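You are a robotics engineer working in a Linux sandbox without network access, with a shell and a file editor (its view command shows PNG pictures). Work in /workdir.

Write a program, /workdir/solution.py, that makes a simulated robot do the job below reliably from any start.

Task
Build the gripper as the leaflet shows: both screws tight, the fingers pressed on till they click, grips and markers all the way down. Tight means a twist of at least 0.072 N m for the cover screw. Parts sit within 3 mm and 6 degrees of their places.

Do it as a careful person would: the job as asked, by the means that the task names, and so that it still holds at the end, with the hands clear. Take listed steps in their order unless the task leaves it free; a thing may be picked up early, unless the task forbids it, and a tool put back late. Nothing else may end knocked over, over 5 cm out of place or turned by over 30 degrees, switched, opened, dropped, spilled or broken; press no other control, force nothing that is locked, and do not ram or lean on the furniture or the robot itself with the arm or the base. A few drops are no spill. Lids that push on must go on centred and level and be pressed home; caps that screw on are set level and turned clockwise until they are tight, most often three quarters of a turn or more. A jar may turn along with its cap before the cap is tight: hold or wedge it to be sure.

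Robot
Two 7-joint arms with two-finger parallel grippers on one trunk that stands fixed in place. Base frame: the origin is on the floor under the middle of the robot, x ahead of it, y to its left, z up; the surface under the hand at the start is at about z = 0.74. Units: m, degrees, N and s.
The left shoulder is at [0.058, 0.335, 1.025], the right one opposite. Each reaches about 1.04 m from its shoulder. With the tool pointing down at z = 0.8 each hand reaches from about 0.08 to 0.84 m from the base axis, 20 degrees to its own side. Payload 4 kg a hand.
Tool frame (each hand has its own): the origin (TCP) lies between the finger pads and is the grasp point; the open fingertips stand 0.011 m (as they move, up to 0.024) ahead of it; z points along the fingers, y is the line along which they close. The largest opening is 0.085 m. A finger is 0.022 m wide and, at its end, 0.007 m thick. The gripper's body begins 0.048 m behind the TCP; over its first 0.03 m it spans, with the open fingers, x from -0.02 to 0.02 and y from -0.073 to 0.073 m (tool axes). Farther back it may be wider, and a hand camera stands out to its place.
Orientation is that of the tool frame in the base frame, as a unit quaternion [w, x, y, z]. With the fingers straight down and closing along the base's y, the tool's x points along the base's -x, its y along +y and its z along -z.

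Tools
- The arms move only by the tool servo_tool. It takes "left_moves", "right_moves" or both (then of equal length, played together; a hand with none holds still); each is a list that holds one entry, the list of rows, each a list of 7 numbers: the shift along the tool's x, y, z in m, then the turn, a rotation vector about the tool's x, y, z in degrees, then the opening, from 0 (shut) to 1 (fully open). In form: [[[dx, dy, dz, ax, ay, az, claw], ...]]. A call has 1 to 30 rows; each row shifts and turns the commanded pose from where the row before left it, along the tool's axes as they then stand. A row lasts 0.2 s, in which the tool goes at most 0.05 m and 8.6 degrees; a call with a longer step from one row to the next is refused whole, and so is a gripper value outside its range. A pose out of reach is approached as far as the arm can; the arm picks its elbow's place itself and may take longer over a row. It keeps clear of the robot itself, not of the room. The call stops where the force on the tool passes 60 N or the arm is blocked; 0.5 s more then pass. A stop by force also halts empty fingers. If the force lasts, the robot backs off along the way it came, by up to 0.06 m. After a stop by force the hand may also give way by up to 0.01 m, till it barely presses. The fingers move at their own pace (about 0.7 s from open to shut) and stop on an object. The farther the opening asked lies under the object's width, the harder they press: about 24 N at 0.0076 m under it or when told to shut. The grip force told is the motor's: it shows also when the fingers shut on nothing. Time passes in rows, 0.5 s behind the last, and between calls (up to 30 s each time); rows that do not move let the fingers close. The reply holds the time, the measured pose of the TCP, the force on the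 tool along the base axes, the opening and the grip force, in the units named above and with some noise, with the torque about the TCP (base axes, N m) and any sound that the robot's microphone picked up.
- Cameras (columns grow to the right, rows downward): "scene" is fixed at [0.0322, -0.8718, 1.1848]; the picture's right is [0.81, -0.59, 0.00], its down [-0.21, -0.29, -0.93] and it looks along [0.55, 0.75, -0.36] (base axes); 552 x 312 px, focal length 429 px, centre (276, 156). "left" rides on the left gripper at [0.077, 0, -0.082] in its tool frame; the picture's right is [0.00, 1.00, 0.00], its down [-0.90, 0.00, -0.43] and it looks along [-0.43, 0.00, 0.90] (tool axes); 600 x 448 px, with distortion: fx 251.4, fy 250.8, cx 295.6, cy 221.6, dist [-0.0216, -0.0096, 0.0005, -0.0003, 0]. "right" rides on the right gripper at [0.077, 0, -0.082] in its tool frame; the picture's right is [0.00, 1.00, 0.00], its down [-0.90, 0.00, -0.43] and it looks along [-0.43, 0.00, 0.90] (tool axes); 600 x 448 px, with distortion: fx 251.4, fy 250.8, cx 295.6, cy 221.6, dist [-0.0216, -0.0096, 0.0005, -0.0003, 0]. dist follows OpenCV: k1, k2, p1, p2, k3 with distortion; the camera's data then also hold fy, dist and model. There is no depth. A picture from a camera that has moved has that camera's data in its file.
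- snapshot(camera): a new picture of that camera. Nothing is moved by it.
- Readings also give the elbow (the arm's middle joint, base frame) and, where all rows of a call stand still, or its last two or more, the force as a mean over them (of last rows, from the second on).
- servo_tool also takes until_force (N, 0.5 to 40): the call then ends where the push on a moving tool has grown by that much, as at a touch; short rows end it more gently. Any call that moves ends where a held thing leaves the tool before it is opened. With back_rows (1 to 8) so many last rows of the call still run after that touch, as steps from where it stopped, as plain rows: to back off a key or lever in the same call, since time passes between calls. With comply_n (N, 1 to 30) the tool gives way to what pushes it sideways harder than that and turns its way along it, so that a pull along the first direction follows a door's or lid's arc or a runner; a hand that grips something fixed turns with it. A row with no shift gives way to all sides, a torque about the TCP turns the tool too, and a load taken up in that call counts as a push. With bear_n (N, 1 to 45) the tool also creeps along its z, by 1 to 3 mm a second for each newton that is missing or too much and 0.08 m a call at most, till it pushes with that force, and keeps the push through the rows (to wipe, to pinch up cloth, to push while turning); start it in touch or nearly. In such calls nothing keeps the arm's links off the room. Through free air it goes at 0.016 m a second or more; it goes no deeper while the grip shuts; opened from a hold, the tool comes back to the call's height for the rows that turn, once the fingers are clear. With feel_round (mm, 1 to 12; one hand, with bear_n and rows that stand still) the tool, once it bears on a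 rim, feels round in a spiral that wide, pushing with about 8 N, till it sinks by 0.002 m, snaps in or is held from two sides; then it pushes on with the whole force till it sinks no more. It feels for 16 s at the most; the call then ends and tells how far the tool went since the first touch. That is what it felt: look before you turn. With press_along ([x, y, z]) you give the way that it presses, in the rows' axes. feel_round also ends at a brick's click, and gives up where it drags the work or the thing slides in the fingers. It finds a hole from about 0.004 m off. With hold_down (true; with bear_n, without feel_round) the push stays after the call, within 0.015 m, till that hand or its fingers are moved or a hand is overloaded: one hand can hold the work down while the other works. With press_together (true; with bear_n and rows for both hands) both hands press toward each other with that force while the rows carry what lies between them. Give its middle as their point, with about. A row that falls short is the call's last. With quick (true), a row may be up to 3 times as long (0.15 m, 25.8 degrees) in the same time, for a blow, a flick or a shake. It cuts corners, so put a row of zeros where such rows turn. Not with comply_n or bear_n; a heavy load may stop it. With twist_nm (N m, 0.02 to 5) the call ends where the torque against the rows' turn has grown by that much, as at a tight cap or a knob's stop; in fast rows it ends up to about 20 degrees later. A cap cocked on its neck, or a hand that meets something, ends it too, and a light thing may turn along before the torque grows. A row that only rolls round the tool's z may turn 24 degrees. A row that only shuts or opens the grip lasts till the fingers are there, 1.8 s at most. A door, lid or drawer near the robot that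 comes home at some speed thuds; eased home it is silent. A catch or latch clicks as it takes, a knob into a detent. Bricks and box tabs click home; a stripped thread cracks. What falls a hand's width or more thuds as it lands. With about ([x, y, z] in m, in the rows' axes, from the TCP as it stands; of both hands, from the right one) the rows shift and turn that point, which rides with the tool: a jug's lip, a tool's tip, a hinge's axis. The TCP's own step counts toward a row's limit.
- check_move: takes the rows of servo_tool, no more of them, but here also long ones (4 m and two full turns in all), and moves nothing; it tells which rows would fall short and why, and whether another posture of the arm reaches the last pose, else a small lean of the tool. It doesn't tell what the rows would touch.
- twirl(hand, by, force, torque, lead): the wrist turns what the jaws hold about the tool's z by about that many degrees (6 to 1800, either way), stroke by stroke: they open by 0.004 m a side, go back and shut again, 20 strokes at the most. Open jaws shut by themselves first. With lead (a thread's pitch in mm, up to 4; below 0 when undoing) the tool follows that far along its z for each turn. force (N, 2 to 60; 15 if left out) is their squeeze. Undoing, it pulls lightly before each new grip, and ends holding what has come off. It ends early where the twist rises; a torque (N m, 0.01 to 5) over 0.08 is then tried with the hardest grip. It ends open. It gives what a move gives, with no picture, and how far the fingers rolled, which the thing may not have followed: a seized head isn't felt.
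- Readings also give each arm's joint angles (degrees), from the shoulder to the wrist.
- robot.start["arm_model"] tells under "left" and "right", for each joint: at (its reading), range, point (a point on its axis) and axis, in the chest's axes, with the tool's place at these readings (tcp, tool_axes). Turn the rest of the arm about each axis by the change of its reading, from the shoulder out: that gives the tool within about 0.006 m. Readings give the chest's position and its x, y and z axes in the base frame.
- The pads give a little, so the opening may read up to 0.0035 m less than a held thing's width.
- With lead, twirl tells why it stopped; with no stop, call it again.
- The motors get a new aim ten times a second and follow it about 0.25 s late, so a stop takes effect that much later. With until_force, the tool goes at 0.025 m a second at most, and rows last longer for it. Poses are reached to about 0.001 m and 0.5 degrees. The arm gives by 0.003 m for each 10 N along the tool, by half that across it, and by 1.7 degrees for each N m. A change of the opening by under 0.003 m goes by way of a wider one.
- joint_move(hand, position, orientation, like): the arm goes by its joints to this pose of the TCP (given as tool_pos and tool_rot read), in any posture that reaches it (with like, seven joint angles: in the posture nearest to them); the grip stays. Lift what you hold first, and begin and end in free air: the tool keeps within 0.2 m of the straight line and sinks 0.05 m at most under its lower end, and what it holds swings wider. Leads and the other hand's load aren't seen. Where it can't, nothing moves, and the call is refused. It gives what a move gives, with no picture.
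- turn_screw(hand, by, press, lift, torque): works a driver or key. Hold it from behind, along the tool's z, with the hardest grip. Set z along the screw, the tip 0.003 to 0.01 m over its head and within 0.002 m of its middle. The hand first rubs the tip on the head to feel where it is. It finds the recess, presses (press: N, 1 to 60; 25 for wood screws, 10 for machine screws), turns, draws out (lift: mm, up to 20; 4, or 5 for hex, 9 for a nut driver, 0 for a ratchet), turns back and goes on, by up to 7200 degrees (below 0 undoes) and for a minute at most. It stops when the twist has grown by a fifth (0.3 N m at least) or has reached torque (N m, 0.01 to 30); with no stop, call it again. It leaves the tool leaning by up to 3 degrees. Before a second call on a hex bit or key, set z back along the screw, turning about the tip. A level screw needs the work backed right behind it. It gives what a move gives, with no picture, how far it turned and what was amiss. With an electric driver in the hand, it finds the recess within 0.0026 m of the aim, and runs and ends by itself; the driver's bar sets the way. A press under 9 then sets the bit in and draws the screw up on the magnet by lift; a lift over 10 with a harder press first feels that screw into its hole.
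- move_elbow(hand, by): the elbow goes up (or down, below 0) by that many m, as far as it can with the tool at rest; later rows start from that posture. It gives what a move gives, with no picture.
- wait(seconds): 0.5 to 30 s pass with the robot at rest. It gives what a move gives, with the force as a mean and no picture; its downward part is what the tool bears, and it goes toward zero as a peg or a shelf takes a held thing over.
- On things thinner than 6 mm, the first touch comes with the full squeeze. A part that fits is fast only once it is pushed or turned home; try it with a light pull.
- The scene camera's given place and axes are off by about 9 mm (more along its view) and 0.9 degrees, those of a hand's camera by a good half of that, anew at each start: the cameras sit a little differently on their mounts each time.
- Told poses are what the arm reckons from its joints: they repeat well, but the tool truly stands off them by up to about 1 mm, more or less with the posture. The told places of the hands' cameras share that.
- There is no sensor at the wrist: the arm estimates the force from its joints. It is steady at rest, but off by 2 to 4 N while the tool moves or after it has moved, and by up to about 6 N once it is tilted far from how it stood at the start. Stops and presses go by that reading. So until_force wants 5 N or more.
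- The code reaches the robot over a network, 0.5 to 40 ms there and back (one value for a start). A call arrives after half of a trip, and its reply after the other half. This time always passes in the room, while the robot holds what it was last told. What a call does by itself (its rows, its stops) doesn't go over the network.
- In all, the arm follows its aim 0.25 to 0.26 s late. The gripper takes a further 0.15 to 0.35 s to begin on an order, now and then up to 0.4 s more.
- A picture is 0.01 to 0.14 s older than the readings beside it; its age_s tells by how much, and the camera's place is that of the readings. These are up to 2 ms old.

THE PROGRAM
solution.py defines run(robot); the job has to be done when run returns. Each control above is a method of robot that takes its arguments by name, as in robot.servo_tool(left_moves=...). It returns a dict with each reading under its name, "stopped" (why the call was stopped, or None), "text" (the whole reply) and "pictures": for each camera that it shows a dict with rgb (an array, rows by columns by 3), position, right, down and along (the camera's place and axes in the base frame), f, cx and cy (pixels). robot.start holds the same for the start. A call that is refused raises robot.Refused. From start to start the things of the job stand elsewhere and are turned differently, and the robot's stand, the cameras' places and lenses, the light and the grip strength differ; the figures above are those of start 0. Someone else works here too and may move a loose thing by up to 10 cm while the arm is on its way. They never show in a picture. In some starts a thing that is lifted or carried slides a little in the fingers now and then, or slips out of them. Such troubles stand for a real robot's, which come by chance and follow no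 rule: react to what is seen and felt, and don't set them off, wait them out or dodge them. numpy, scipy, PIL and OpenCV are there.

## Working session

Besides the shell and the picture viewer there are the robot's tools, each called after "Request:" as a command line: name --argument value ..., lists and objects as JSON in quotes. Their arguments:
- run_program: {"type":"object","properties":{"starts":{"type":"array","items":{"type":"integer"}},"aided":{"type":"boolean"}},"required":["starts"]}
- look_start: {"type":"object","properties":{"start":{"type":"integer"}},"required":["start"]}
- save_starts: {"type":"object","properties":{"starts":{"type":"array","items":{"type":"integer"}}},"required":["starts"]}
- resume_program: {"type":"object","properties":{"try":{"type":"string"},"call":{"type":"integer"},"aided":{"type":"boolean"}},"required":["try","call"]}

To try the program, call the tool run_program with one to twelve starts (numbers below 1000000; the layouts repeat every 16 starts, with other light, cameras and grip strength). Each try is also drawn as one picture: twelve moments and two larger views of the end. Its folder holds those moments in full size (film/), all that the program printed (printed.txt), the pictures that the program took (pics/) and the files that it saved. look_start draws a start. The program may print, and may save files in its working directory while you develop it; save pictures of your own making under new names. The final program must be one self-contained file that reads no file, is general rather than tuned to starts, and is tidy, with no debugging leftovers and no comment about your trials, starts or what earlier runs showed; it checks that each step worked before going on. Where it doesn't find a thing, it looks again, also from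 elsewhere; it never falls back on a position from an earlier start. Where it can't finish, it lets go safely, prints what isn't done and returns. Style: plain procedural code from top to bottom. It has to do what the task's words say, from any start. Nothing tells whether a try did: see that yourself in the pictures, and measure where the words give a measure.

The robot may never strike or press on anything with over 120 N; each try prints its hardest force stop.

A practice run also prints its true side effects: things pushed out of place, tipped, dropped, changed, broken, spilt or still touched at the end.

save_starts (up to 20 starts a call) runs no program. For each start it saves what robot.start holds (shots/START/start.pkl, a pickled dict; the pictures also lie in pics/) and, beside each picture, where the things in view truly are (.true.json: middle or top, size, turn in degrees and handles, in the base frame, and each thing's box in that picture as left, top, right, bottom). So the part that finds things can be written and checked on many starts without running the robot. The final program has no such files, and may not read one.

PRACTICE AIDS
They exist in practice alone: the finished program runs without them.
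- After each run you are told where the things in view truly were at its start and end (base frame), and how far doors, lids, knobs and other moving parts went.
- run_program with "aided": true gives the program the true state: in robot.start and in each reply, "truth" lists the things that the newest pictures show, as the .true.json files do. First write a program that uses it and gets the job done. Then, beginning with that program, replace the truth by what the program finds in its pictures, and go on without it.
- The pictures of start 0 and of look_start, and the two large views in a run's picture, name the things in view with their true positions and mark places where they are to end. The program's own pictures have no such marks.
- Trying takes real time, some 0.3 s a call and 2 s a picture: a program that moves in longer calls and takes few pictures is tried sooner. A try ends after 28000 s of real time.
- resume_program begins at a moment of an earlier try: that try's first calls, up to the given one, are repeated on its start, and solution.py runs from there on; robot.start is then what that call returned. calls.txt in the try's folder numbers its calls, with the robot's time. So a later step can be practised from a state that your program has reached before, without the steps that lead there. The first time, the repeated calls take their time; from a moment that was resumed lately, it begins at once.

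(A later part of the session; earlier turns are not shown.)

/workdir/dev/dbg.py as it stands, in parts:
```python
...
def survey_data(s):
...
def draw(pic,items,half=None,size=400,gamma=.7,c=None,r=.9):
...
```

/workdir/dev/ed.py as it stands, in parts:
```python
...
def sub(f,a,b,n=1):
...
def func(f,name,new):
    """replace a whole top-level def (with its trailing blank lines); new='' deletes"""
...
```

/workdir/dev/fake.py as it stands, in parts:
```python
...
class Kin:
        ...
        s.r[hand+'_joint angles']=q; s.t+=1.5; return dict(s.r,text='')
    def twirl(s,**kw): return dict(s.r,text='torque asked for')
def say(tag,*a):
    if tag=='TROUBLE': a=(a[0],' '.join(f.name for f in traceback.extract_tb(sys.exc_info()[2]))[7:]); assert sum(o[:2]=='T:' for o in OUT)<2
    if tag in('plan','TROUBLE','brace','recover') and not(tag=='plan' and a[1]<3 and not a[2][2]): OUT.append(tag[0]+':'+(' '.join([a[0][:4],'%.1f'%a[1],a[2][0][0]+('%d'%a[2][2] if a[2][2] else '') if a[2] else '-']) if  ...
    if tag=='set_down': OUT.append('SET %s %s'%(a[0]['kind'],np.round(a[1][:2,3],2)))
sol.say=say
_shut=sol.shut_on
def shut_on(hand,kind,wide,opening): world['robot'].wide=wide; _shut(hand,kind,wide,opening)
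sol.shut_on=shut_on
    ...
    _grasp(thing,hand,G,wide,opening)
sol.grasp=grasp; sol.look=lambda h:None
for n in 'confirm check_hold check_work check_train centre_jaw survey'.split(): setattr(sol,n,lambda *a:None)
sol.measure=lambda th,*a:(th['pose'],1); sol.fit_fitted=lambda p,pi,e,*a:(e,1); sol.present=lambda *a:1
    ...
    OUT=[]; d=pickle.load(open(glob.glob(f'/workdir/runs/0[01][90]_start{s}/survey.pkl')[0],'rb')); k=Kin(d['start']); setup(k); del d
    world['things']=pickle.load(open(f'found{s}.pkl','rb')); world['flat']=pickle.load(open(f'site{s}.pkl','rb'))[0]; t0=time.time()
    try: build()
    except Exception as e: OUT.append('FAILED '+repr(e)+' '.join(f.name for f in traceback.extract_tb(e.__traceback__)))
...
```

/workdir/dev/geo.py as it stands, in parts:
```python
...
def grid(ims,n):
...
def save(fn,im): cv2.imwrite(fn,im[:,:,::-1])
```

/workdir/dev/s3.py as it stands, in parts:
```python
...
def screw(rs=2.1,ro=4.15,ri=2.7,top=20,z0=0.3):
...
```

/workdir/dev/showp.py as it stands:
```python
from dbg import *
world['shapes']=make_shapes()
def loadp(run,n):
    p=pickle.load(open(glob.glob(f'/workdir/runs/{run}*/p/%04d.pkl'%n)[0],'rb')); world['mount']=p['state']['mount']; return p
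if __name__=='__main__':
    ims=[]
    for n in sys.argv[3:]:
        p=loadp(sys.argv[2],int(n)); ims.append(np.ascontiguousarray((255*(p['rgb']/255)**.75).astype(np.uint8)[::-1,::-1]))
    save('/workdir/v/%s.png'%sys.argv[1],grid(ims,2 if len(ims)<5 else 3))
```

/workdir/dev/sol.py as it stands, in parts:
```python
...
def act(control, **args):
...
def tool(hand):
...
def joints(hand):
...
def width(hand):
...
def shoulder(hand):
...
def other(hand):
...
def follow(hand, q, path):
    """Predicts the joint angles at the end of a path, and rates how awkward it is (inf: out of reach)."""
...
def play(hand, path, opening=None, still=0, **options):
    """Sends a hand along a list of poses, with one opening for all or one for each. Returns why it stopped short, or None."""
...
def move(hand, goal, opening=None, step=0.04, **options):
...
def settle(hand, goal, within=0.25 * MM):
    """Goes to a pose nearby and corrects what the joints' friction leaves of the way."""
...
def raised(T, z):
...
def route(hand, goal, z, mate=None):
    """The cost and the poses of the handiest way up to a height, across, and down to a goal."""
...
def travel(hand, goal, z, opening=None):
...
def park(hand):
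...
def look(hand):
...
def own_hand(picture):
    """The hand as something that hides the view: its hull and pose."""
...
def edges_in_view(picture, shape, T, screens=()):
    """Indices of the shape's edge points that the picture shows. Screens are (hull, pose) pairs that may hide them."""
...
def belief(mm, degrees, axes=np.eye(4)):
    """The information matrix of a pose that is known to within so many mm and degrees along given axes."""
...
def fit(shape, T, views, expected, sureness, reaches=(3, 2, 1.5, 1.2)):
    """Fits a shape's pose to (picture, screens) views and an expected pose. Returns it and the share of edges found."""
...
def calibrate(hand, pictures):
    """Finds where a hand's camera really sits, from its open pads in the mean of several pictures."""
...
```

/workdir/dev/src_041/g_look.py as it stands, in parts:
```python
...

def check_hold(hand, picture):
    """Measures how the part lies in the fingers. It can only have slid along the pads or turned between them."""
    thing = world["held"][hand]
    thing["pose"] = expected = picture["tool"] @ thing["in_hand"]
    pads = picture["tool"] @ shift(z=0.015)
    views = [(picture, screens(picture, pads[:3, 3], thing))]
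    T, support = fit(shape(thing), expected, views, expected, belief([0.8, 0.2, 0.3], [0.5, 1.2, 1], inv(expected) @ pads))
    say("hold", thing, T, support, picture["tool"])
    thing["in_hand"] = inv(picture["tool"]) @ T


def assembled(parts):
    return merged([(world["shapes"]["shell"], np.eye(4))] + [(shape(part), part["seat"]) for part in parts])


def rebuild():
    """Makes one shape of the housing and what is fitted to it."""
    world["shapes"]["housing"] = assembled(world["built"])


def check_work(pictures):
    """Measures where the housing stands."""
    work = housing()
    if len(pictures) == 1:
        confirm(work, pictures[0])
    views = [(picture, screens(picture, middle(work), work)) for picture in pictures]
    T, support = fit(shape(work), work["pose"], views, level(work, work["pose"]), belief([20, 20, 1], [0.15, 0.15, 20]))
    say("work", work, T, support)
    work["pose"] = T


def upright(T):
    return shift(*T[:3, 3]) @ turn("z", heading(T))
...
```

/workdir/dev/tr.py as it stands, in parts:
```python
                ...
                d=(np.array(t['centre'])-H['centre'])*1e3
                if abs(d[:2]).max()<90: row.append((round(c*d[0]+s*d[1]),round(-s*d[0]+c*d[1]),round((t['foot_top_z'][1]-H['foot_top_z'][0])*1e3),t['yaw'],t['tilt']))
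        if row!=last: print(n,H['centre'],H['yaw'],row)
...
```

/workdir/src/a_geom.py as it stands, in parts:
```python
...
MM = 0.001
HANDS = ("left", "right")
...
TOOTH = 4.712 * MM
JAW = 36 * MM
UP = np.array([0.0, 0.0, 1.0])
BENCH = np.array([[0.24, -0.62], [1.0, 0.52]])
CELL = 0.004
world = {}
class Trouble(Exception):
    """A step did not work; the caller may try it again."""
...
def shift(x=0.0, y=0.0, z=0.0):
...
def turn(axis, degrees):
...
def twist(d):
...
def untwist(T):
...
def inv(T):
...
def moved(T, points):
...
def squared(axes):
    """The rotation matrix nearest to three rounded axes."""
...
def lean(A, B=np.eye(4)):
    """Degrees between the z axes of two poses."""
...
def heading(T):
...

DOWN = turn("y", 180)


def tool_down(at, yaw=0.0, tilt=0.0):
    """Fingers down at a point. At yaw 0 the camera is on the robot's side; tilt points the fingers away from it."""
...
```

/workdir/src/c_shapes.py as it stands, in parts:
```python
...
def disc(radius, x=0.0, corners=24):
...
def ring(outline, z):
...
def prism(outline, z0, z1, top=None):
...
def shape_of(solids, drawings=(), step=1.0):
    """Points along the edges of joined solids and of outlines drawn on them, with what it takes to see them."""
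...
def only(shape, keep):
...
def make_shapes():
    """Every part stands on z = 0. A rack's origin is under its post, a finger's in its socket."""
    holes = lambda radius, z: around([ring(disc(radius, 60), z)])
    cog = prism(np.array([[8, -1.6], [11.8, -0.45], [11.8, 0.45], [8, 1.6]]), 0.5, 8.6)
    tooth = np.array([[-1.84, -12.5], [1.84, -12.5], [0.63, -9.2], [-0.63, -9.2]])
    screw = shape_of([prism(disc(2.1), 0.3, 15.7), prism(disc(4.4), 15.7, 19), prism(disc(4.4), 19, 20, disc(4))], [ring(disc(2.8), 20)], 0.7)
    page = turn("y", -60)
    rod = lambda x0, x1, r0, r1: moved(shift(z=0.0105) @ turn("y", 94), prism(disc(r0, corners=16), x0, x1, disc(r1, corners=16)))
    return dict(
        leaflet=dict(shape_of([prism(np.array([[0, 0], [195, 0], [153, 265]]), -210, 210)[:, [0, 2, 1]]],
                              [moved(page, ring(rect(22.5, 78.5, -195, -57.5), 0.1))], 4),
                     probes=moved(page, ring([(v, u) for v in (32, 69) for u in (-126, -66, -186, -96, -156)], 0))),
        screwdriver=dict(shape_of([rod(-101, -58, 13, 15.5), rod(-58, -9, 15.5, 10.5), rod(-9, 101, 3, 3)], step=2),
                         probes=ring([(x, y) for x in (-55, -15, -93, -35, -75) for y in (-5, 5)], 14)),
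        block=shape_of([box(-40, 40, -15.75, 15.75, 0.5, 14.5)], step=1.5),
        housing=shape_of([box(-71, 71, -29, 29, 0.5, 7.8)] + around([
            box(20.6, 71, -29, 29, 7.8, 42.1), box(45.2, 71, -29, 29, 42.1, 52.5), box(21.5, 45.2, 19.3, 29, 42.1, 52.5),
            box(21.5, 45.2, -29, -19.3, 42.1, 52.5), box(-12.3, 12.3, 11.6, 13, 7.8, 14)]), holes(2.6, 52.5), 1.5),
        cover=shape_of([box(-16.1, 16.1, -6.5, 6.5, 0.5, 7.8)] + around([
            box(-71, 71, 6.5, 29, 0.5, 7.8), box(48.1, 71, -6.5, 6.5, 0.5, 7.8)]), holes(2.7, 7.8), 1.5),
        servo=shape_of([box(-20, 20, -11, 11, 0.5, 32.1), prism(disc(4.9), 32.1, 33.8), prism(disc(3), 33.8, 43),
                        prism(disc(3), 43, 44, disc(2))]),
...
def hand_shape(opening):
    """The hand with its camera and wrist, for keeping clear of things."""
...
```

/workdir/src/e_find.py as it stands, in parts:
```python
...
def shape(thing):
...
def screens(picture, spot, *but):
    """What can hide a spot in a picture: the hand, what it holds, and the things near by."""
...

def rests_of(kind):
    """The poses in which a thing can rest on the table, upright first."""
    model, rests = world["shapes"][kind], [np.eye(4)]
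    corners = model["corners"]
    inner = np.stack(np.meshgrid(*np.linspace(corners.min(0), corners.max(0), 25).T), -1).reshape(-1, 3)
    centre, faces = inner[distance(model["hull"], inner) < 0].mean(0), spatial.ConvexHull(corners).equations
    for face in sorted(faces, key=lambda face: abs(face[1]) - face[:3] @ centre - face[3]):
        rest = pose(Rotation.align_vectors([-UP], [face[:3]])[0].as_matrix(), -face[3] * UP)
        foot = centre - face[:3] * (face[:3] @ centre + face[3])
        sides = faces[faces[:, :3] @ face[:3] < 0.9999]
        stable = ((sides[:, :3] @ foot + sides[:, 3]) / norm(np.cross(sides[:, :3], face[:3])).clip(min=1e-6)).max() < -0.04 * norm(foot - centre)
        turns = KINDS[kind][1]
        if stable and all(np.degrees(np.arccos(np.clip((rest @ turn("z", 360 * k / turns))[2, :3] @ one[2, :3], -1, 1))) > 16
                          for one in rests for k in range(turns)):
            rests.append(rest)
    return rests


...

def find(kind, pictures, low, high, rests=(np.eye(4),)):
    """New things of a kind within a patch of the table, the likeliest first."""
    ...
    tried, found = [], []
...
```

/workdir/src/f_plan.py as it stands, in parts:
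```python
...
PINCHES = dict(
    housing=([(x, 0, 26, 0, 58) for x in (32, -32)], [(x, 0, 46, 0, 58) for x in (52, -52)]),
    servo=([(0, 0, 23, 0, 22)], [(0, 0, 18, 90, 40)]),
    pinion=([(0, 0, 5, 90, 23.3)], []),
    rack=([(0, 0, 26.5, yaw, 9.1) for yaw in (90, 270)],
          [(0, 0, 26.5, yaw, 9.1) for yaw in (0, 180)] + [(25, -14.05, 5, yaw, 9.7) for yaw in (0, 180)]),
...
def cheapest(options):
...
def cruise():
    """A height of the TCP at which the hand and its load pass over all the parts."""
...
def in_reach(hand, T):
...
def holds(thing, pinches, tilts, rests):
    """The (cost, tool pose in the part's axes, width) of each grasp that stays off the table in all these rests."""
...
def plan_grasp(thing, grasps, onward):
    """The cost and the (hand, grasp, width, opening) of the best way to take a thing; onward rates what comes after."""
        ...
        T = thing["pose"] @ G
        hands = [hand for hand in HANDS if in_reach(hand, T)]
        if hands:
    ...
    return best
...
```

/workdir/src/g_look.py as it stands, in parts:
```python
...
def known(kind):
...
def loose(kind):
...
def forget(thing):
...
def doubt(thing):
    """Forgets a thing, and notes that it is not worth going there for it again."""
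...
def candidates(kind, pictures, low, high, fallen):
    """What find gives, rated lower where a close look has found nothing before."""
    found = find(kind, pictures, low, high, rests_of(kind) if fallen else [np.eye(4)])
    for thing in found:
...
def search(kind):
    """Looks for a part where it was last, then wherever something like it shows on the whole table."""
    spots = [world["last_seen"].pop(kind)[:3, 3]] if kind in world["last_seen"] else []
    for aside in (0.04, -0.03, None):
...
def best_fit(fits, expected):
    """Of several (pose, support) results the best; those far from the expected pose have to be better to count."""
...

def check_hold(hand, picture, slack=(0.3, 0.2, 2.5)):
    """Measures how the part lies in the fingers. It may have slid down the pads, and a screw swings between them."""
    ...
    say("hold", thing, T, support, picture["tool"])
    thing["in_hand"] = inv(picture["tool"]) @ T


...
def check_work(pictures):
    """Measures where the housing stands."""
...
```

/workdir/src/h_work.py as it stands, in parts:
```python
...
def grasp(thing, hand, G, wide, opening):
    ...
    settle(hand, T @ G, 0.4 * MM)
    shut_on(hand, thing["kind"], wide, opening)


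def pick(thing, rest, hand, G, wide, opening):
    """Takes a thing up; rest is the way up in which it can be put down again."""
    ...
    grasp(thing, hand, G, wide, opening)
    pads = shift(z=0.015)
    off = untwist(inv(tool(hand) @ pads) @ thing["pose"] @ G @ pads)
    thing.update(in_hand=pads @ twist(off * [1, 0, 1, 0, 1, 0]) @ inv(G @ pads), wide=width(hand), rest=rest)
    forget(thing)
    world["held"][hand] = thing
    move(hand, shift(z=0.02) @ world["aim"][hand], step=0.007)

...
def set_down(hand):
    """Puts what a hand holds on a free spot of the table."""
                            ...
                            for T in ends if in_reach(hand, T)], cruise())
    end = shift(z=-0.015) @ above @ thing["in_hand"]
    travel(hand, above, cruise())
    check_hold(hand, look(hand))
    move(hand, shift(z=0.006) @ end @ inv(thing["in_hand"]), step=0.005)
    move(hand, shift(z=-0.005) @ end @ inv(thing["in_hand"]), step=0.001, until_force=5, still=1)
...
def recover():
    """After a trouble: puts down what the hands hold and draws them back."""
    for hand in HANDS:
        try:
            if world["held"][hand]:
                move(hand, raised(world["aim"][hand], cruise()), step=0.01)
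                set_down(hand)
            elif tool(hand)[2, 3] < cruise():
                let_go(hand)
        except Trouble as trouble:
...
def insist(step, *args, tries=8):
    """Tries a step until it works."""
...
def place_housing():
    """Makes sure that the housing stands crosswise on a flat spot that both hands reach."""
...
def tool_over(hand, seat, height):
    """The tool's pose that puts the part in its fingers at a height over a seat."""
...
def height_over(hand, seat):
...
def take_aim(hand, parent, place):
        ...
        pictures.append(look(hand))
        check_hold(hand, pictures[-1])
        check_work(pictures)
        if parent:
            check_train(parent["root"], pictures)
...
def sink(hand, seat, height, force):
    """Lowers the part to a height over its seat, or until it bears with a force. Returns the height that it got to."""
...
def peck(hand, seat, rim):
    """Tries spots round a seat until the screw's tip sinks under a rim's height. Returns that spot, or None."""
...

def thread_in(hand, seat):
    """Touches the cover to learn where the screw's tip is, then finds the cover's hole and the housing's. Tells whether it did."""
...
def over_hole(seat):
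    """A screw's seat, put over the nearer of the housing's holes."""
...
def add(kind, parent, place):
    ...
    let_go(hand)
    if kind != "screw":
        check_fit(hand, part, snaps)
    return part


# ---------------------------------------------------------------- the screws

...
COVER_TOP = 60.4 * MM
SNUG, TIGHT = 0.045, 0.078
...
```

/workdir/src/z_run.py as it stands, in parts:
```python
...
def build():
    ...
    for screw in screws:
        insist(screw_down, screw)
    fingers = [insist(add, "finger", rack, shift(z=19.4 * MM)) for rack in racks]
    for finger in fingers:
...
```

View /workdir/v/a.png

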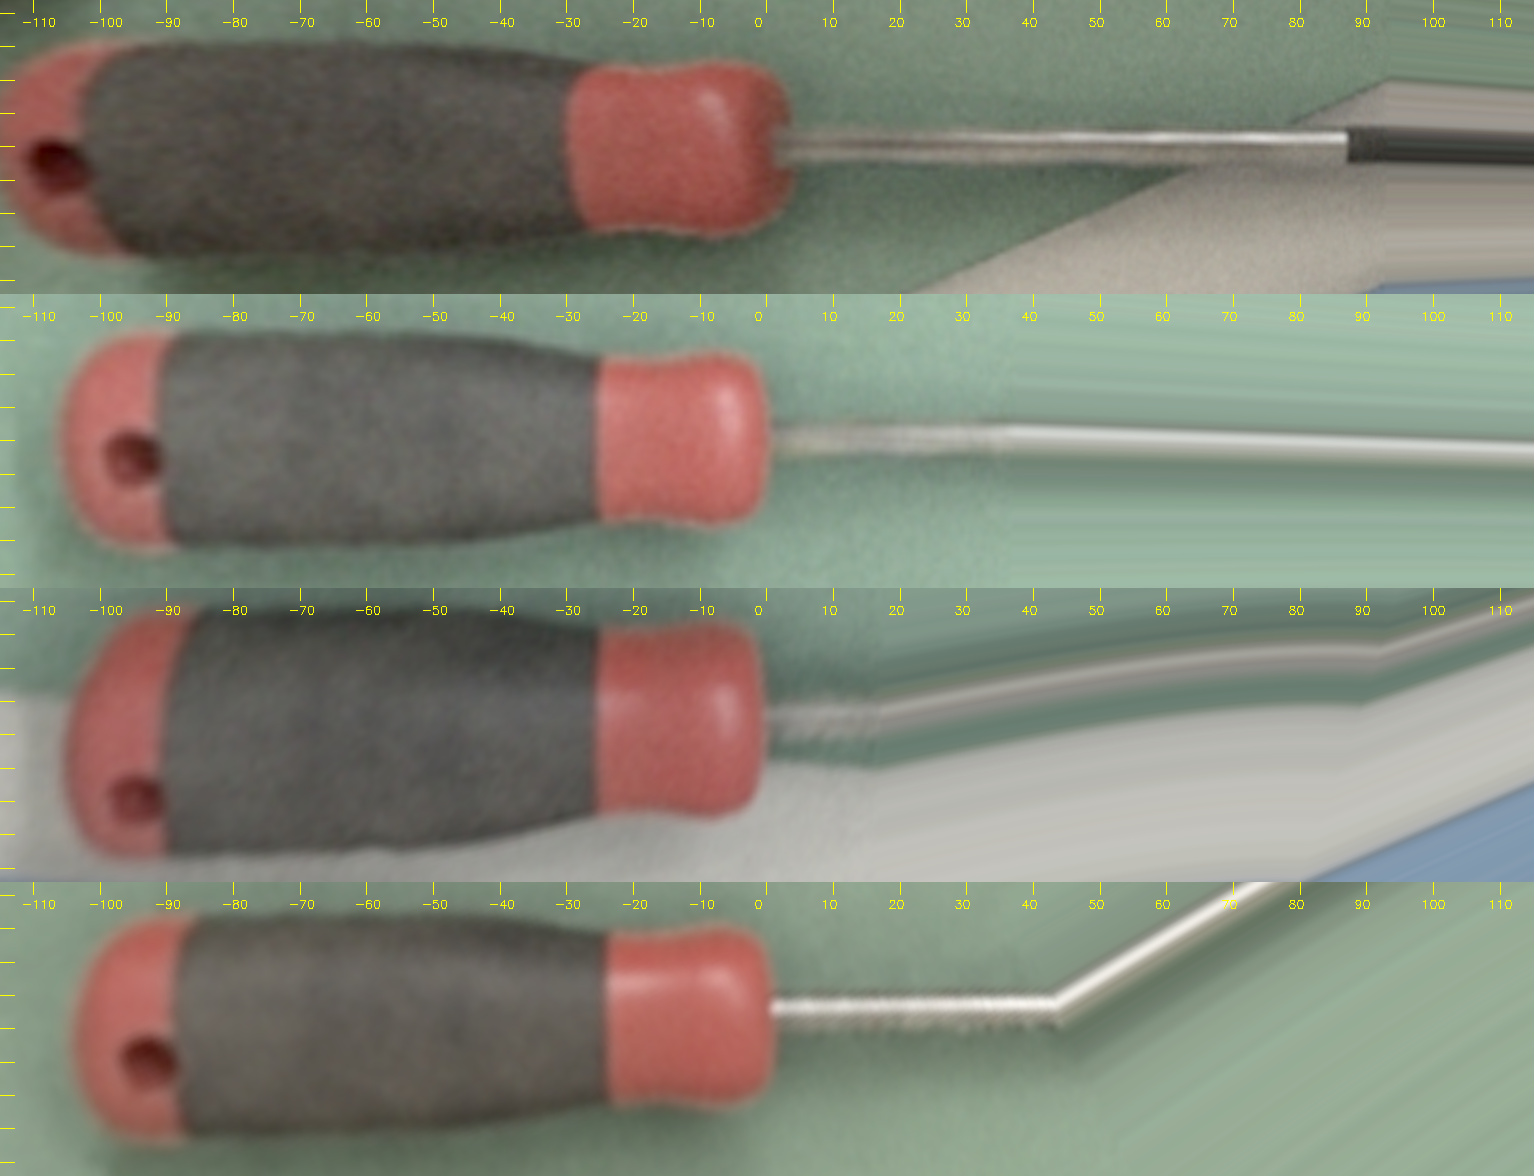

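```bash
cd /workdir/dev; python - <<'E'
from ed import *
sub('c_shapes.py','''    rod = lambda x0, x1, r0, r1: moved(shift(z=0.0105) @ turn("y", 94), prism(disc(r0, corners=16), x0, x1, disc(r1, corners=16)))
''','''    girth = lambda at, radius: moved(BIT, ring(disc(radius, corners=16), at - 102))
    profile = ((-102, 7), (-97.5, 12.6), (-88, 15.6), (-48, 15.6), (-23.5, 11.8), (-5, 12.6), (0, 9.5)), ((0, 2.5), (97, 2.5), (102, 0.8))
''')
sub('c_shapes.py','''        screwdriver=dict(shape_of([rod(-101, -58, 13, 15.5), rod(-58, -9, 15.5, 10.5), rod(-9, 101, 3, 3)], step=2),
''','''        screwdriver=dict(shape_of([np.r_[girth(*a), girth(*b)] for piece in profile for a, b in zip(piece, piece[1:])],
                                  [girth(-88, 15.6), girth(-23.5, 11.8), girth(88, 2.5)], 2),
''')
sub('a_geom.py','''DOWN = turn("y", 180)
''','''DOWN = turn("y", 180)
BIT = shift(z=12 * MM) @ turn("y", 93.5) @ shift(z=102 * MM)  # the tip of the lying screwdriver, z along its shaft
''')
E
cd ..; python build.py h_base; cd dev; cat > drv.py <<'E'
from showp import *
sh=world['shapes']['screwdriver']; ims=[]
def rep(T): B=T@BIT; C=B@shift(z=-.102); return 'centre',(C[:3,3]*1e3).round(1),'slope %.1f'%np.degrees(np.arcsin(-B[2,2])),'yaw %.1f'%np.degrees(np.arctan2(B[1,2],B[0,2]))
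for s in (0,2,3,7,12,14):
    pics,T=survey_data(s); calibrate('right',[q for q in pics if q['hand']=='right'])
    t=[t for t in T if 'driver' in t['name']][0]; T0=shift(*t['centre'][:2],.739)@turn('z',t['yaw'])
    views=[(q,[own_hand(q)]) for q in pics if q['hand']=='right' and len(edges_in_view(q,sh,T0,[own_hand(q)]))>40]
    T,sup=fit(sh,T0,views,T0,belief(5,[.1,4,4]),(4,3,2,1.5,1.2,1.2)); print(s,len(views),t['centre'],t['yaw'],*rep(T),round(sup,2))
    if s<4: ims.append(draw(max(views,key=lambda v:len(edges_in_view(v[0],sh,T,v[1])))[0],[(sh,T,[])],size=520,r=.8))
for n in (320,326,345,353,366):
    p=loadp('040',n); t=[t for t in p['truth'] if 'driver' in t['name']][0]
    T0=shift(*t['centre'][:2],t['centre'][2]-.0155)@turn('z',t['yaw']) if n<330 else p['tool']@shift(z=.184)@turn('z',90)@inv(BIT)
    best=max((fit(sh,T0@inv(inv(BIT)@shift(0,0,0))@shift(z=-.18)@turn('x',a)@turn('y',b)@shift(z=.18)@inv(BIT),[(p,[own_hand(p)])],T0,belief(3,3,BIT@shift(z=-.18)),(4,3,2,1.5,1.2,1.2)) for a in (-2,0,2) for b in (-2,0,2)),key=lambda r:r[1]); T,sup=best
    B=inv(p['tool'])@T@BIT; print(n,*rep(T),round(sup,2),'tip in tool',(B[:3,3]*1e3).round(1),'butt',(moved(B,[0,0,-.184])*1e3).round(1),'true tip z',t['foot_top_z'][0],(T@BIT)[2,3].round(4))
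    ims.append(draw(p,[(sh,T,[own_hand(p)])],size=520,r=.8))
save('/workdir/v/a.png',grid(ims,4))
E
python drv.py
```

```text
1830 lines
0 6 [0.641, -0.448, 0.755] 177.0 centre [ 642.2 -447.7  752.2] slope 2.9 yaw 176.6 0.64
2 6 [0.629, -0.376, 0.755] 178.0 centre [ 629.2 -375.8  752. ] slope 3.3 yaw 177.9 0.66
3 6 [0.666, -0.396, 0.755] 163.0 centre [ 666.8 -396.1  751.8] slope 3.4 yaw 162.5 0.65
7 4 [0.608, -0.507, 0.755] 175.0 centre [ 609.  -506.   750.7] slope 3.1 yaw 175.2 0.56
12 6 [0.627, -0.417, 0.755] -156.0 centre [ 625.9 -415.8  751.5] slope 2.8 yaw -156.5 0.55
14 5 [0.732, -0.361, 0.755] 170.0 centre [ 731.  -360.4  752. ] slope 3.1 yaw 169.5 0.72
320 centre [ 738.  -442.   751.4] slope 4.6 yaw -156.1 0.63 tip in tool [132.5   2.4  72.2] butt [-50.6  -2.3  89.4] true tip z 0.74 0.7432
326 centre [600.5 -79.4 994.5] slope 7.5 yaw -90.2 0.58 tip in tool [138.7   0.1   4.6] butt [-45.   -0.6  14.8] true tip z 0.985 0.9811
345 centre [390.4 -76.9 947.4] slope 87.9 yaw 83.6 0.68 tip in tool [  2.3  -7.4 182. ] butt [ 2.1  0.1 -1.8] true tip z 0.843 0.8455
353 centre [390.1 -75.5 912.1] slope 88.0 yaw 85.9 0.65 tip in tool [  2.2  -7.  181.6] butt [ 2.3 -0.1 -2.2] true tip z 0.807 0.8102
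366 centre [386.7 -86.9 912.3] slope 87.9 yaw -67.5 0.51 tip in tool [ -0.9  -6.5 181.5] butt [ 2.5  0.1 -2.4] true tip z 0.807 0.8104
```

View /workdir/v/a.png

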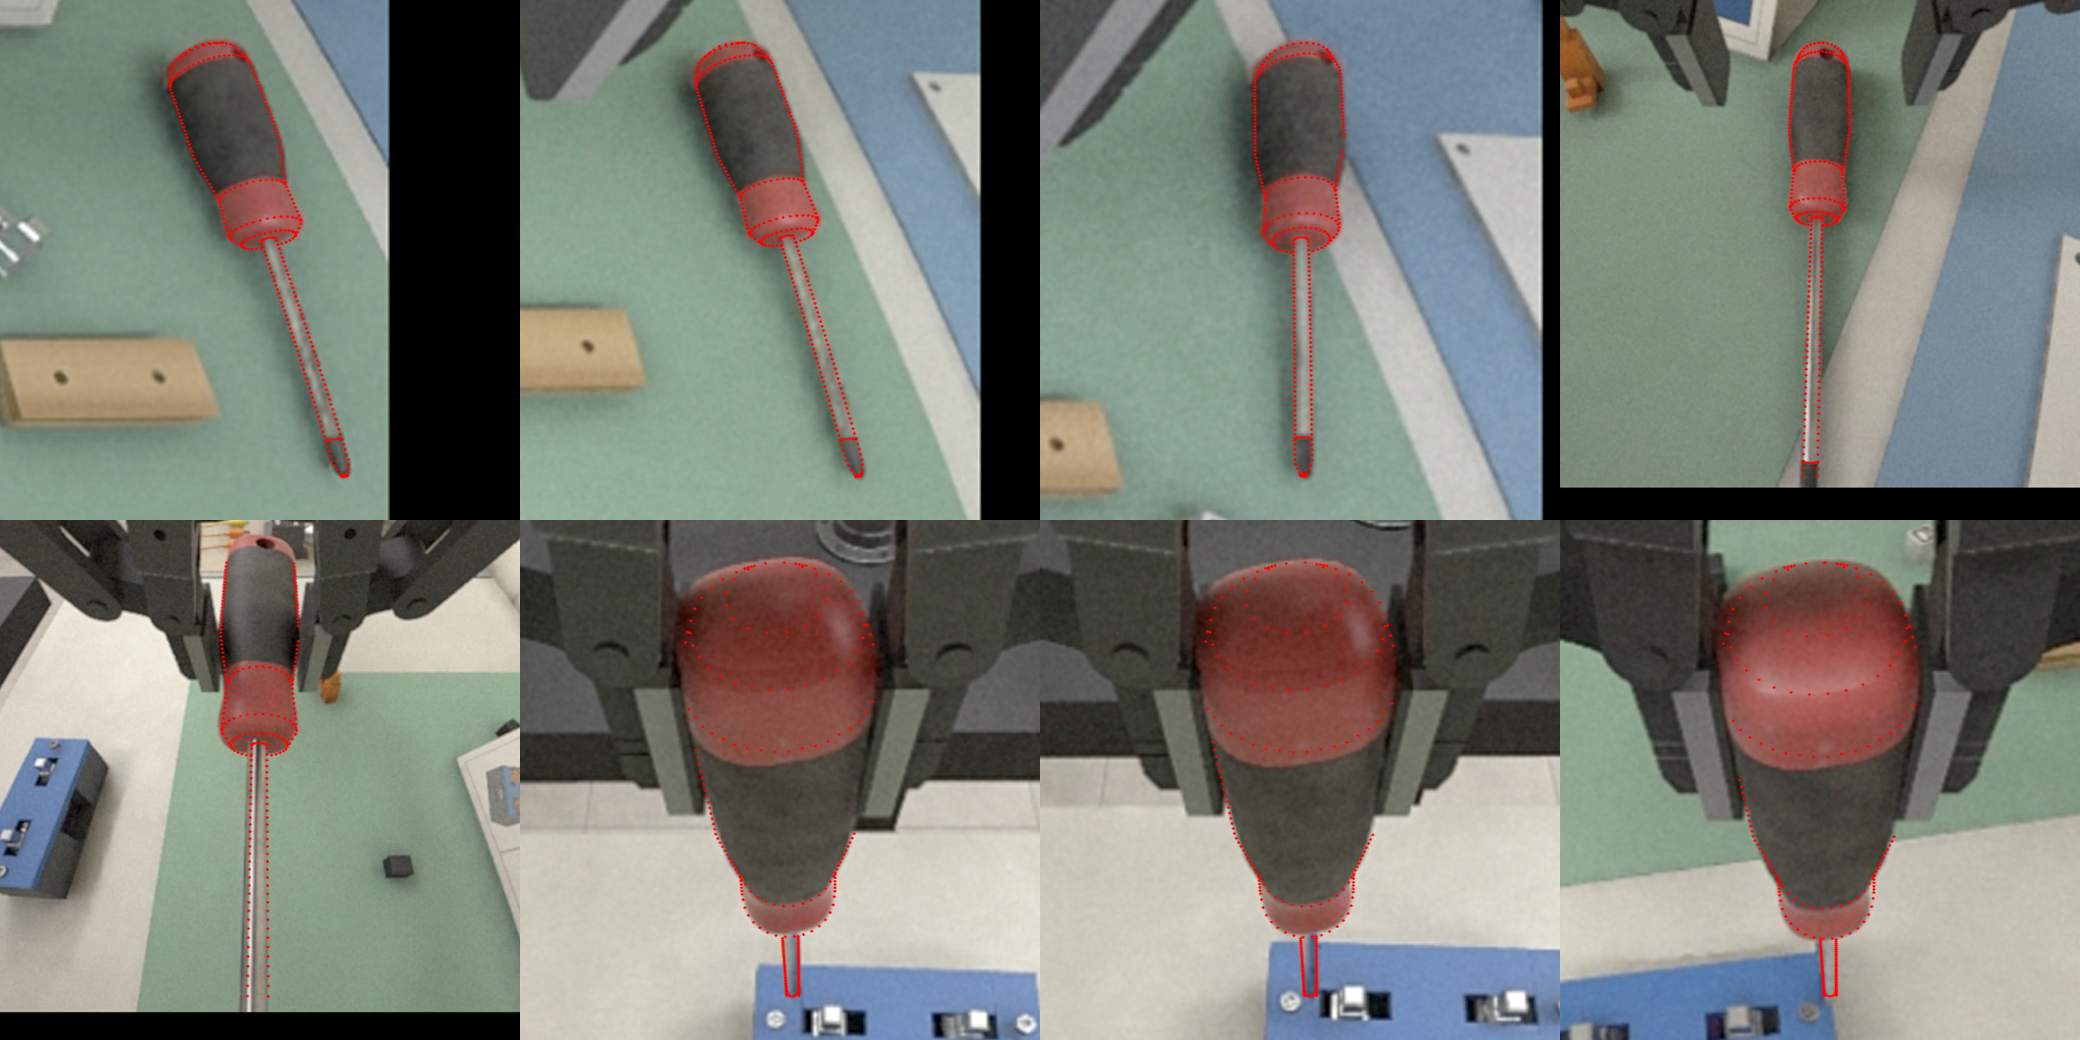

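```bash
cd /workdir/dev; rm -rf src_042; cp -r ../src src_042; python - <<'E'
from ed import *
sub('a_geom.py','''BIT = shift(z=12 * MM) @ turn("y", 93.5) @ shift(z=102 * MM)  # the tip of the lying screwdriver, z along its shaft
''','''LYING = shift(z=7.2 * MM) @ turn("y", 86.9)  # how the screwdriver rests on the table
''')
sub('c_shapes.py','''    girth = lambda at, radius: moved(BIT, ring(disc(radius, corners=16), at - 102))
    profile = ((-102, 7), (-97.5, 12.6), (-88, 15.6), (-48, 15.6), (-23.5, 11.8), (-5, 12.6), (0, 9.5)), ((0, 2.5), (97, 2.5), (102, 0.8))
''','''    girth = lambda z, radius: ring(disc(radius, corners=16), z)
    profile = ((0, 0.8), (5, 2.5), (102, 2.5)), ((102, 9.5), (107, 12.6), (125.5, 11.8), (150, 15.6), (190, 15.6), (199.5, 12.6), (204, 7))
''')
sub('c_shapes.py','''[girth(-88, 15.6), girth(-23.5, 11.8), girth(88, 2.5)], 2),
                         probes=ring([(x, y) for x in (-55, -15, -93, -35, -75) for y in (-5, 5)], 14)),''','''[girth(14, 2.5), girth(125.5, 11.8), girth(190, 15.6)], 2),
                         probes=np.concatenate([ring([(0, -5), (0, 5)], z) for z in (157, 117, 195, 137, 177)])),''')
sub('c_shapes.py','''"""Every part stands on z = 0. A rack's origin is under its post, a finger's in its socket."""''','''"""Every part stands on z = 0, the screwdriver on its tip. A rack's origin is under its post, a finger's in its socket."""''')
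sub('e_find.py','''def rests_of(kind):
    """The poses in which a thing can rest on the table, upright first."""
    model, rests = world["shapes"][kind], [np.eye(4)]
''','''def rests_of(kind, fallen=True):
    """The poses in which a thing can rest on the table, the usual one first."""
    if kind == "screwdriver" or not fallen:
        return [LYING if kind == "screwdriver" else np.eye(4)]
    model, rests = world["shapes"][kind], [np.eye(4)]
''')
sub('e_find.py','def find(kind, pictures, low, high, rests=(np.eye(4),)):','def find(kind, pictures, low, high, rests):')
sub('g_look.py','rests_of(kind) if fallen else [np.eye(4)])','rests_of(kind, fallen))')
sub('g_look.py','''spots = [world["last_seen"].pop(kind)[:3, 3]] if kind in world["last_seen"] else []''','''spots = [moved(world["last_seen"][kind], world["shapes"][kind]["probes"][0])] if kind in world["last_seen"] else []''')
sub('f_plan.py','''    housing=([(x, 0, 26, 0, 58) for x in (32, -32)], [(x, 0, 46, 0, 58) for x in (52, -52)]),
''','''    screwdriver=([(4, 0, 138, 0, 32.5)], []),
    housing=([(x, 0, 26, 0, 58) for x in (32, -32)], [(x, 0, 46, 0, 58) for x in (52, -52)]),
''')
sub('f_plan.py','hands = [hand for hand in HANDS if in_reach(hand, T)]','hands = [hand for hand in HANDS if in_reach(hand, T) and not world["held"][hand]]')
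func('g_look.py','check_hold','''
def check_hold(hand, picture):
    """Measures how a thing lies in the fingers. It may have slid down the pads, and the long screwdriver may be askew."""
    thing = world["held"][hand]
    thing["pose"] = expected = picture["tool"] @ thing["in_hand"]
    pads, views = picture["tool"] @ shift(z=0.02), [(picture, screens(picture, picture["tool"][:3, 3], thing))]
    if thing["kind"] == "screwdriver":
        sureness = belief((1.5, 0.5, 2), (2, 2, 0.5), inv(expected) @ pads)
        starts = [pads @ turn("x", a) @ turn("y", b) @ inv(pads) @ expected for a in (0, -1.5, 1.5) for b in (0, -1.5, 1.5)]
    else:
        sureness = belief((0.3, 0.2, 2.5), (0.3, 0.8, 0.4), inv(expected) @ pads)
        starts = [shift(z=-slid * MM) @ expected for slid in (0, 2.5, 5, 7.5)]
    T, support = best_fit([fit(shape(thing), T, views, expected, sureness) for T in starts], expected)
    say("hold", thing, T, support, picture["tool"])
    if thing["kind"] != "screw":
        thing["in_hand"] = inv(picture["tool"]) @ T


def check_tip(hand, picture):
    """Measures where the tip of a held screw or screwdriver is, once its height is known."""
    thing = world["held"][hand]
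    thing["pose"] = expected = picture["tool"] @ thing["in_hand"]
    model, views = shape(thing), [(picture, screens(picture, expected[:3, 3], thing))]
    if thing["kind"] == "screw":
        model, sureness = only(model, model["points"][:, 2] < 9 * MM), belief((3, 3, 0.1), 0.3)
    else:
        sureness = belief((3, 3, 0.1), (1, 1, 0.3))
    starts = [shift(*(picture["tool"][:3, :2] @ (x * MM, y * MM))[:2]) @ expected for x in (0, -1.5, 1.5, -3, 3) for y in (0, -1.2, 1.2)]
    T, support = best_fit([fit(model, T, views, expected, sureness) for T in starts], expected)
    say("tip", thing, T, support, picture["tool"])
    thing["in_hand"] = inv(picture["tool"]) @ T
''')
sub('g_look.py','''    if thing["kind"] != "screw":
        thing["in_hand"] = inv(picture["tool"]) @ T
''','''    thing["in_hand"] = inv(picture["tool"]) @ T
''')
sub('h_work.py','''        check_hold(hand, pictures[-1])
        check_work(pictures)
        if parent:''','''        if kind != "screw":
            check_hold(hand, pictures[-1])
        check_work(pictures)
        if parent:''')
func('h_work.py','shut_on','''
def shut_on(hand, wide, opening):
    """Shuts the fingers. Tells whether they hold something of this width; if not, they open again."""
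    play(hand, [], 0.0, still=2)
    say("width", width(hand), wide, world["reading"][hand + "_grasp_force"])
    if -3.5 * MM < width(hand) - wide < 2 * MM:
        return True
    play(hand, [], opening, still=2)
    return False
''')
sub('h_work.py','''    shut_on(hand, thing["kind"], wide, opening)


def pick''','''    if not shut_on(hand, wide, opening):
        forget(thing)
        raise Trouble("the fingers did not close on the " + thing["kind"])


def take(hand, thing, G):
    """Notes that a hand now holds a thing, which its pads have centred and squared."""
    pads = shift(z=0.015)
    off = untwist(inv(tool(hand) @ pads) @ thing["pose"] @ G @ pads)
    thing.update(in_hand=pads @ twist(off * [1, 0, 1, 0, 1, 0]) @ inv(G @ pads), wide=width(hand))
    world["held"][hand] = thing


def pick''')
sub('h_work.py','''    pads = shift(z=0.015)
    off = untwist(inv(tool(hand) @ pads) @ thing["pose"] @ G @ pads)
    thing.update(in_hand=pads @ twist(off * [1, 0, 1, 0, 1, 0]) @ inv(G @ pads), wide=width(hand), rest=rest)
    forget(thing)
    world["held"][hand] = thing
''','''    take(hand, thing, G)
    forget(thing)
    thing["rest"] = rest
''')
sub('h_work.py','''    end = shift(z=-0.015) @ above @ thing["in_hand"]
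    travel(hand, above, cruise())
    check_hold(hand, look(hand))
''','''    lay(hand, shift(z=-0.015) @ above @ thing["in_hand"])


def lay(hand, end):
    """Lowers what a hand holds onto the table, at a given pose, and lets go."""
    thing = world["held"][hand]
    travel(hand, shift(z=0.015) @ end @ inv(thing["in_hand"]), max(cruise(), min(tool(hand)[2, 3], cruise() + 0.05)))
    if thing["kind"] != "screw":
        check_hold(hand, look(hand))
''')
sub('h_work.py','''            if world["held"][hand]:
                move(hand, raised(world["aim"][hand], cruise()), step=0.01)
                set_down(hand)
''','''            if world["held"][hand]:
                move(hand, raised(world["aim"][hand], cruise() + SHAFT * from_behind(hand)), step=0.01)
                if world["held"][hand]["kind"] != "screwdriver":
                    set_down(hand)
''')
sub('h_work.py','"""After a trouble: puts down what the hands hold and draws them back."""','"""After a trouble: puts down the parts that the hands hold and draws them back."""')
func('h_work.py','thread_in','''
def feel_tip(hand, beside):
    """Touches the cover with the tip of what a hand holds, and measures from there where that tip is."""
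    thing, spot = world["held"][hand], shift(*beside[:2, 3], COVER_TOP) @ turn("z", heading(beside))
    move(hand, tool_over(hand, spot, 0.006), still=1)
    error = sink(hand, spot, -0.007, 7)
    if not -0.006 < error < 0.007:
        raise Trouble("the " + thing["kind"] + " does not meet the cover")
    thing["in_hand"] = thing["in_hand"] @ shift(z=-error)
    check_tip(hand, look(hand))


def thread_in(hand, seat):
    """Finds the cover's hole with the screw's tip, then the housing's. Tells whether it did."""
    feel_tip(hand, shift(y=0.008) @ seat)
    spot = peck(hand, seat, COVER_TOP - seat[2, 3])
    if spot is None or height_over(hand, seat) < 0.002:
        return spot is not None
    return peck(hand, shift(*over_hole(seat)[:3, 3] - seat[:3, 3]) @ spot, 0.0038) is not None
''')
sub('a_geom.py','JAW = 36 * MM\n','JAW = 36 * MM\nCOVER_TOP = 60.4 * MM\nSHAFT = 184 * MM\n')
s=open('../src/h_work.py').read(); i=s.index('# ---------------------------------------------------------------- the screws')
open('../src/h_work.py','w').write(s[:i].rstrip('\n')+'\n\n')
open('../src/i_drive.py','w').write('''
# ---------------------------------------------------------------- the screwdriver

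def from_behind(hand):
    """Tells whether a hand holds the screwdriver along its fingers."""
    load = world["held"][hand]
    return bool(load) and load["kind"] == "screwdriver" and lean(load["in_hand"], DOWN) < 45


def hand_over(giver, grasps, wide):
    """Passes the screwdriver to the other hand in free air, by one of these grasps."""
    taker, driver, z = other(giver), world["held"][giver], cruise() + SHAFT
    side, options = np.sign(shoulder(giver if from_behind(giver) else taker)[1]), []
    park(taker)
    for x, yaw in itertools.product((0.5, 0.56), (90, 115, 135)):
        T = shift(x, 0, z) @ turn("z", side * yaw) @ shift(-SHAFT) @ LYING
        cost = route(giver, T @ inv(driver["in_hand"]), z, tool(taker))[0]
        options += [(cost + route(taker, T @ G @ shift(z=-0.07), z, T @ inv(driver["in_hand"]))[0], T, G) for G in grasps if cost < np.inf]
    cost, *plan = cheapest(options)
    say("meet", cost, [round(option[0], 1) for option in options])
    if cost == np.inf:
        raise Trouble("the hands cannot meet")
    T, G = plan
    travel(giver, T @ inv(driver["in_hand"]), z)
    check_hold(giver, look(giver))
    T = tool(giver) @ driver["in_hand"]
    travel(taker, T @ G @ shift(z=-0.07), (T @ G @ shift(z=-0.07))[2, 3], wide + 0.02)
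    picture = look(taker)
    views = [(picture, [own_hand(picture), (hand_shape(width(giver))["hull"], tool(giver))])]
    driver["pose"] = T
    driver["pose"], support = fit(shape(driver), T, views, T, belief(1.5, 1, shift(z=0.14)), (5, 3, 2, 1.5))
    say("offered", dict(driver, pose=T), driver["pose"], support)
    blocked = move(taker, driver["pose"] @ G, step=0.005, until_force=9, still=1)
    if blocked or not shut_on(taker, wide, wide + 0.02):
        move(taker, world["aim"][taker] @ shift(z=-0.07), step=0.01)
        raise Trouble("the screwdriver was not handed over")
    world["held"][giver] = None
    take(taker, driver, G)
    play(giver, [], width(giver) + 0.02, still=2)
    move(giver, world["aim"][giver] @ shift(z=-0.07), step=0.012)
    park(giver)


def hold_driver(lengthwise):
    """Gets the screwdriver into a hand, from behind or from the side. Returns that hand."""
    if not any(world["held"].values()):
        if not loose("screwdriver"):
            search("screwdriver")
        driver = loose("screwdriver")[0]
        plan = plan_grasp(driver, holds(driver, PINCHES["screwdriver"][0], (87, 100, 112), [LYING]), lambda *_: 0)[1]
        if plan is None:
            doubt(driver)
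            raise Trouble("the fingers cannot get at the screwdriver")
        pick(driver, LYING, *plan)
        world.setdefault("borrowed", (driver["pose"], plan[1]))
    hand = next(hand for hand in HANDS if world["held"][hand])
    if from_behind(hand) == lengthwise:
        return hand
    if lengthwise:
        hand_over(hand, [tool_down((0, 0, SHAFT), yaw) for yaw in (90, 270)], 31 * MM)
    else:
        hand_over(hand, [world["borrowed"][1]], 32.5 * MM)
    return other(hand)


def put_back():
    """Lays the screwdriver down where it was taken."""
    if "borrowed" in world:
        lay(hold_driver(False), world["borrowed"][0])
        del world["borrowed"]


def drive(screw):
    """Turns a screw down with the screwdriver until it is tight."""
    hand = hold_driver(True)
    place_housing()
    park(other(hand))
    heads = [screw["seat"] @ shift(z=20 * MM) @ turn("z", yaw) for yaw in range(0, 360, 30)]
    head = cheapest((wrist_cost(hand, tool_over(hand, head, 0.03)), head) for head in heads)[1]
    travel(hand, tool_over(hand, shift(y=0.016) @ head, 0.03), cruise() + SHAFT - 0.02)
    pictures = [look(hand)]
    check_hold(hand, pictures[0])
    check_work(pictures)
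    feel_tip(hand, shift(y=0.016) @ head)
    move(hand, tool_over(hand, shift(y=0.016) @ head, 0.005), step=0.005, still=1)
    check_work([look(hand)])
    settle(hand, tool_over(hand, head, 0.005))
    say("entry", hand, head)
    look(hand)
    for _ in range(4):
        reply = act("turn_screw", hand=hand, by=2800, press=10, lift=4, torque=TIGHT)
        world["aim"][hand] = tool(hand)
        say("down", hand, head)
        look(hand)
        if reply["stopped"]:
            break
    move(hand, shift(z=0.03) @ world["aim"][hand], step=0.006)


def wrist_cost(hand, goal):
    """The cost of going to a pose from which the wrist is to roll to and fro."""
    cost, path = route(hand, goal, cruise() + SHAFT - 0.02, tool(other(hand)))
    return cost + abs(follow(hand, joints(hand), path)[0][6]) / 60 if path else np.inf
''')
sub('a_geom.py','SHAFT = 184 * MM\n','SHAFT = 184 * MM\nTIGHT = 0.095\n')
sub('z_run.py','        insist(screw_down, screw)\n','        insist(drive, screw)\n    insist(put_back)\n')
s=open('fake.py').read()
s=s.replace("def shut_on(hand,kind,wide,opening): world['robot'].wide=wide; _shut(hand,kind,wide,opening)","def shut_on(hand,wide,opening): world['robot'].wide=wide; return _shut(hand,wide,opening)")
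s=s.replace("def twirl(s,**kw): return dict(s.r,text='torque asked for')","def turn_screw(s,**kw): OUT.append('q%s'%joints(kw['hand']).round()[[2,3,6]]); return dict(s.r,text='torque asked for',stopped='the torque asked for')")
s=s.replace("check_train centre_jaw survey","check_train centre_jaw survey feel_tip").replace("sol.look=lambda h:None","sol.look=lambda h:None; sol.own_hand=lambda p:None; sol.fit=lambda s,T,*a:(T,1)")
s=s.replace("    if tag=='set_down'","    if tag=='meet': OUT.append('meet %.1f %s'%(a[0],np.array(a[1])))\n    if tag=='set_down'")
s=s.replace("t0=time.time()\n","t0=time.time(); world.pop('borrowed',0)\n    for th in world['things']:\n        if th['kind']=='screwdriver': th.update(pose=th['pose']@turn('z',180)@shift(-.108)@LYING,rest=LYING)\n")
open('fake.py','w').write(s)
E
cd ..; python build.py h_base; cd dev; python -c "
from dbg import *
survey_data(0); print(world['arm']['left']['range'].T)"; (timeout 500 python fake.py 0 6 7  > o1.txt 2>&1 &  timeout 500 python fake.py 15 11 13 > o2.txt 2>&1; wait); cut -c1-900 o1.txt o2.txt
```

```text
1878 lines
[[-175. -126. -175.    2. -175. -117. -175.]
 [ 175.  126.  175.  145.  175.  117.  175.]]
0 16s sim 474 SET housing [ 0.33 -0.03]|p:rack inf -|tilt44|SET rack [0.34 0.16]|meet 1.8 [2.7 inf 1.8 4.3 inf inf 3.1 4.8 2.3 inf 5.1 7. ]|q[-15.  97.   7.]|q[-17.  78.  -4.]|meet 1.2 [1.2 2.  5.3 inf inf inf]|SET screwdriver [ 0.53 -0.45]
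6 15s sim 460 SET housing [0.51 0.  ]|meet 3.5 [4.2 5.9 3.5 5.8 inf inf 4.3 inf 3.9 5.9 5.2 inf]|q[15. 73.  5.]|q[14. 54. -6.]|meet 1.1 [1.1 1.9 5.3 inf inf inf]|SET screwdriver [ 0.56 -0.46]|p:fing 6.5 r|tilt14|SET finger [0.38 0.08]
7 15s sim 484 SET housing [ 0.34 -0.05]|meet 2.1 [3.1 inf 2.1 4.4 inf inf 3.2 inf 2.6 4.7 5.2 inf]|q[-5. 93. 10.]|q[-6. 73.  0.]|meet 1.2 [1.2 2.  5.4 inf inf inf]|SET screwdriver [ 0.49 -0.5 ]|p:fing 3.6 l|p:fing inf -|tilt15|SET finger [0.38 0.1 ]
15 13s sim 267 SET housing [0.35 0.13]|p:serv inf -|tilt15|SET servo [ 0.36 -0.09]|p:rack inf -|tilt15|SET rack [ 0.33 -0.09]|tilt12|meet inf []|T:('the hands cannot meet', 'drive hold_driver hand_over')|meet inf []|T:('the hands cannot meet', 'drive hold_driver hand_over')|meet inf []|FAILED AssertionError()<module> build insist say
11 17s sim 463 SET housing [0.39 0.01]|p:cove inf -|tilt15|SET cover [0.34 0.21]|tilt13|meet 3.3 [4.4 inf 3.3 5.6 inf inf 4.4 inf 3.7 5.8]|q[-0. 94. -8.]|q[-8. 77.  8.]|meet 0.8 [0.8 1.4 inf 0.8 inf inf]|SET screwdriver [ 0.62 -0.49]
13 15s sim 482 SET housing [ 0.37 -0.03]|p:scre 3.1 r15|tilt14|meet 4.6 [5.  7.  4.6 6.1 inf inf 5.  inf 5.1 6.3 5.9 inf]|q[21. 93. -7.]|q[13. 74. 12.]|meet 1.3 [1.3 2.1 5.6 inf inf inf]|SET screwdriver [ 0.54 -0.29]|p:grip inf -|tilt30|SET grip [0.36 0.11]
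```

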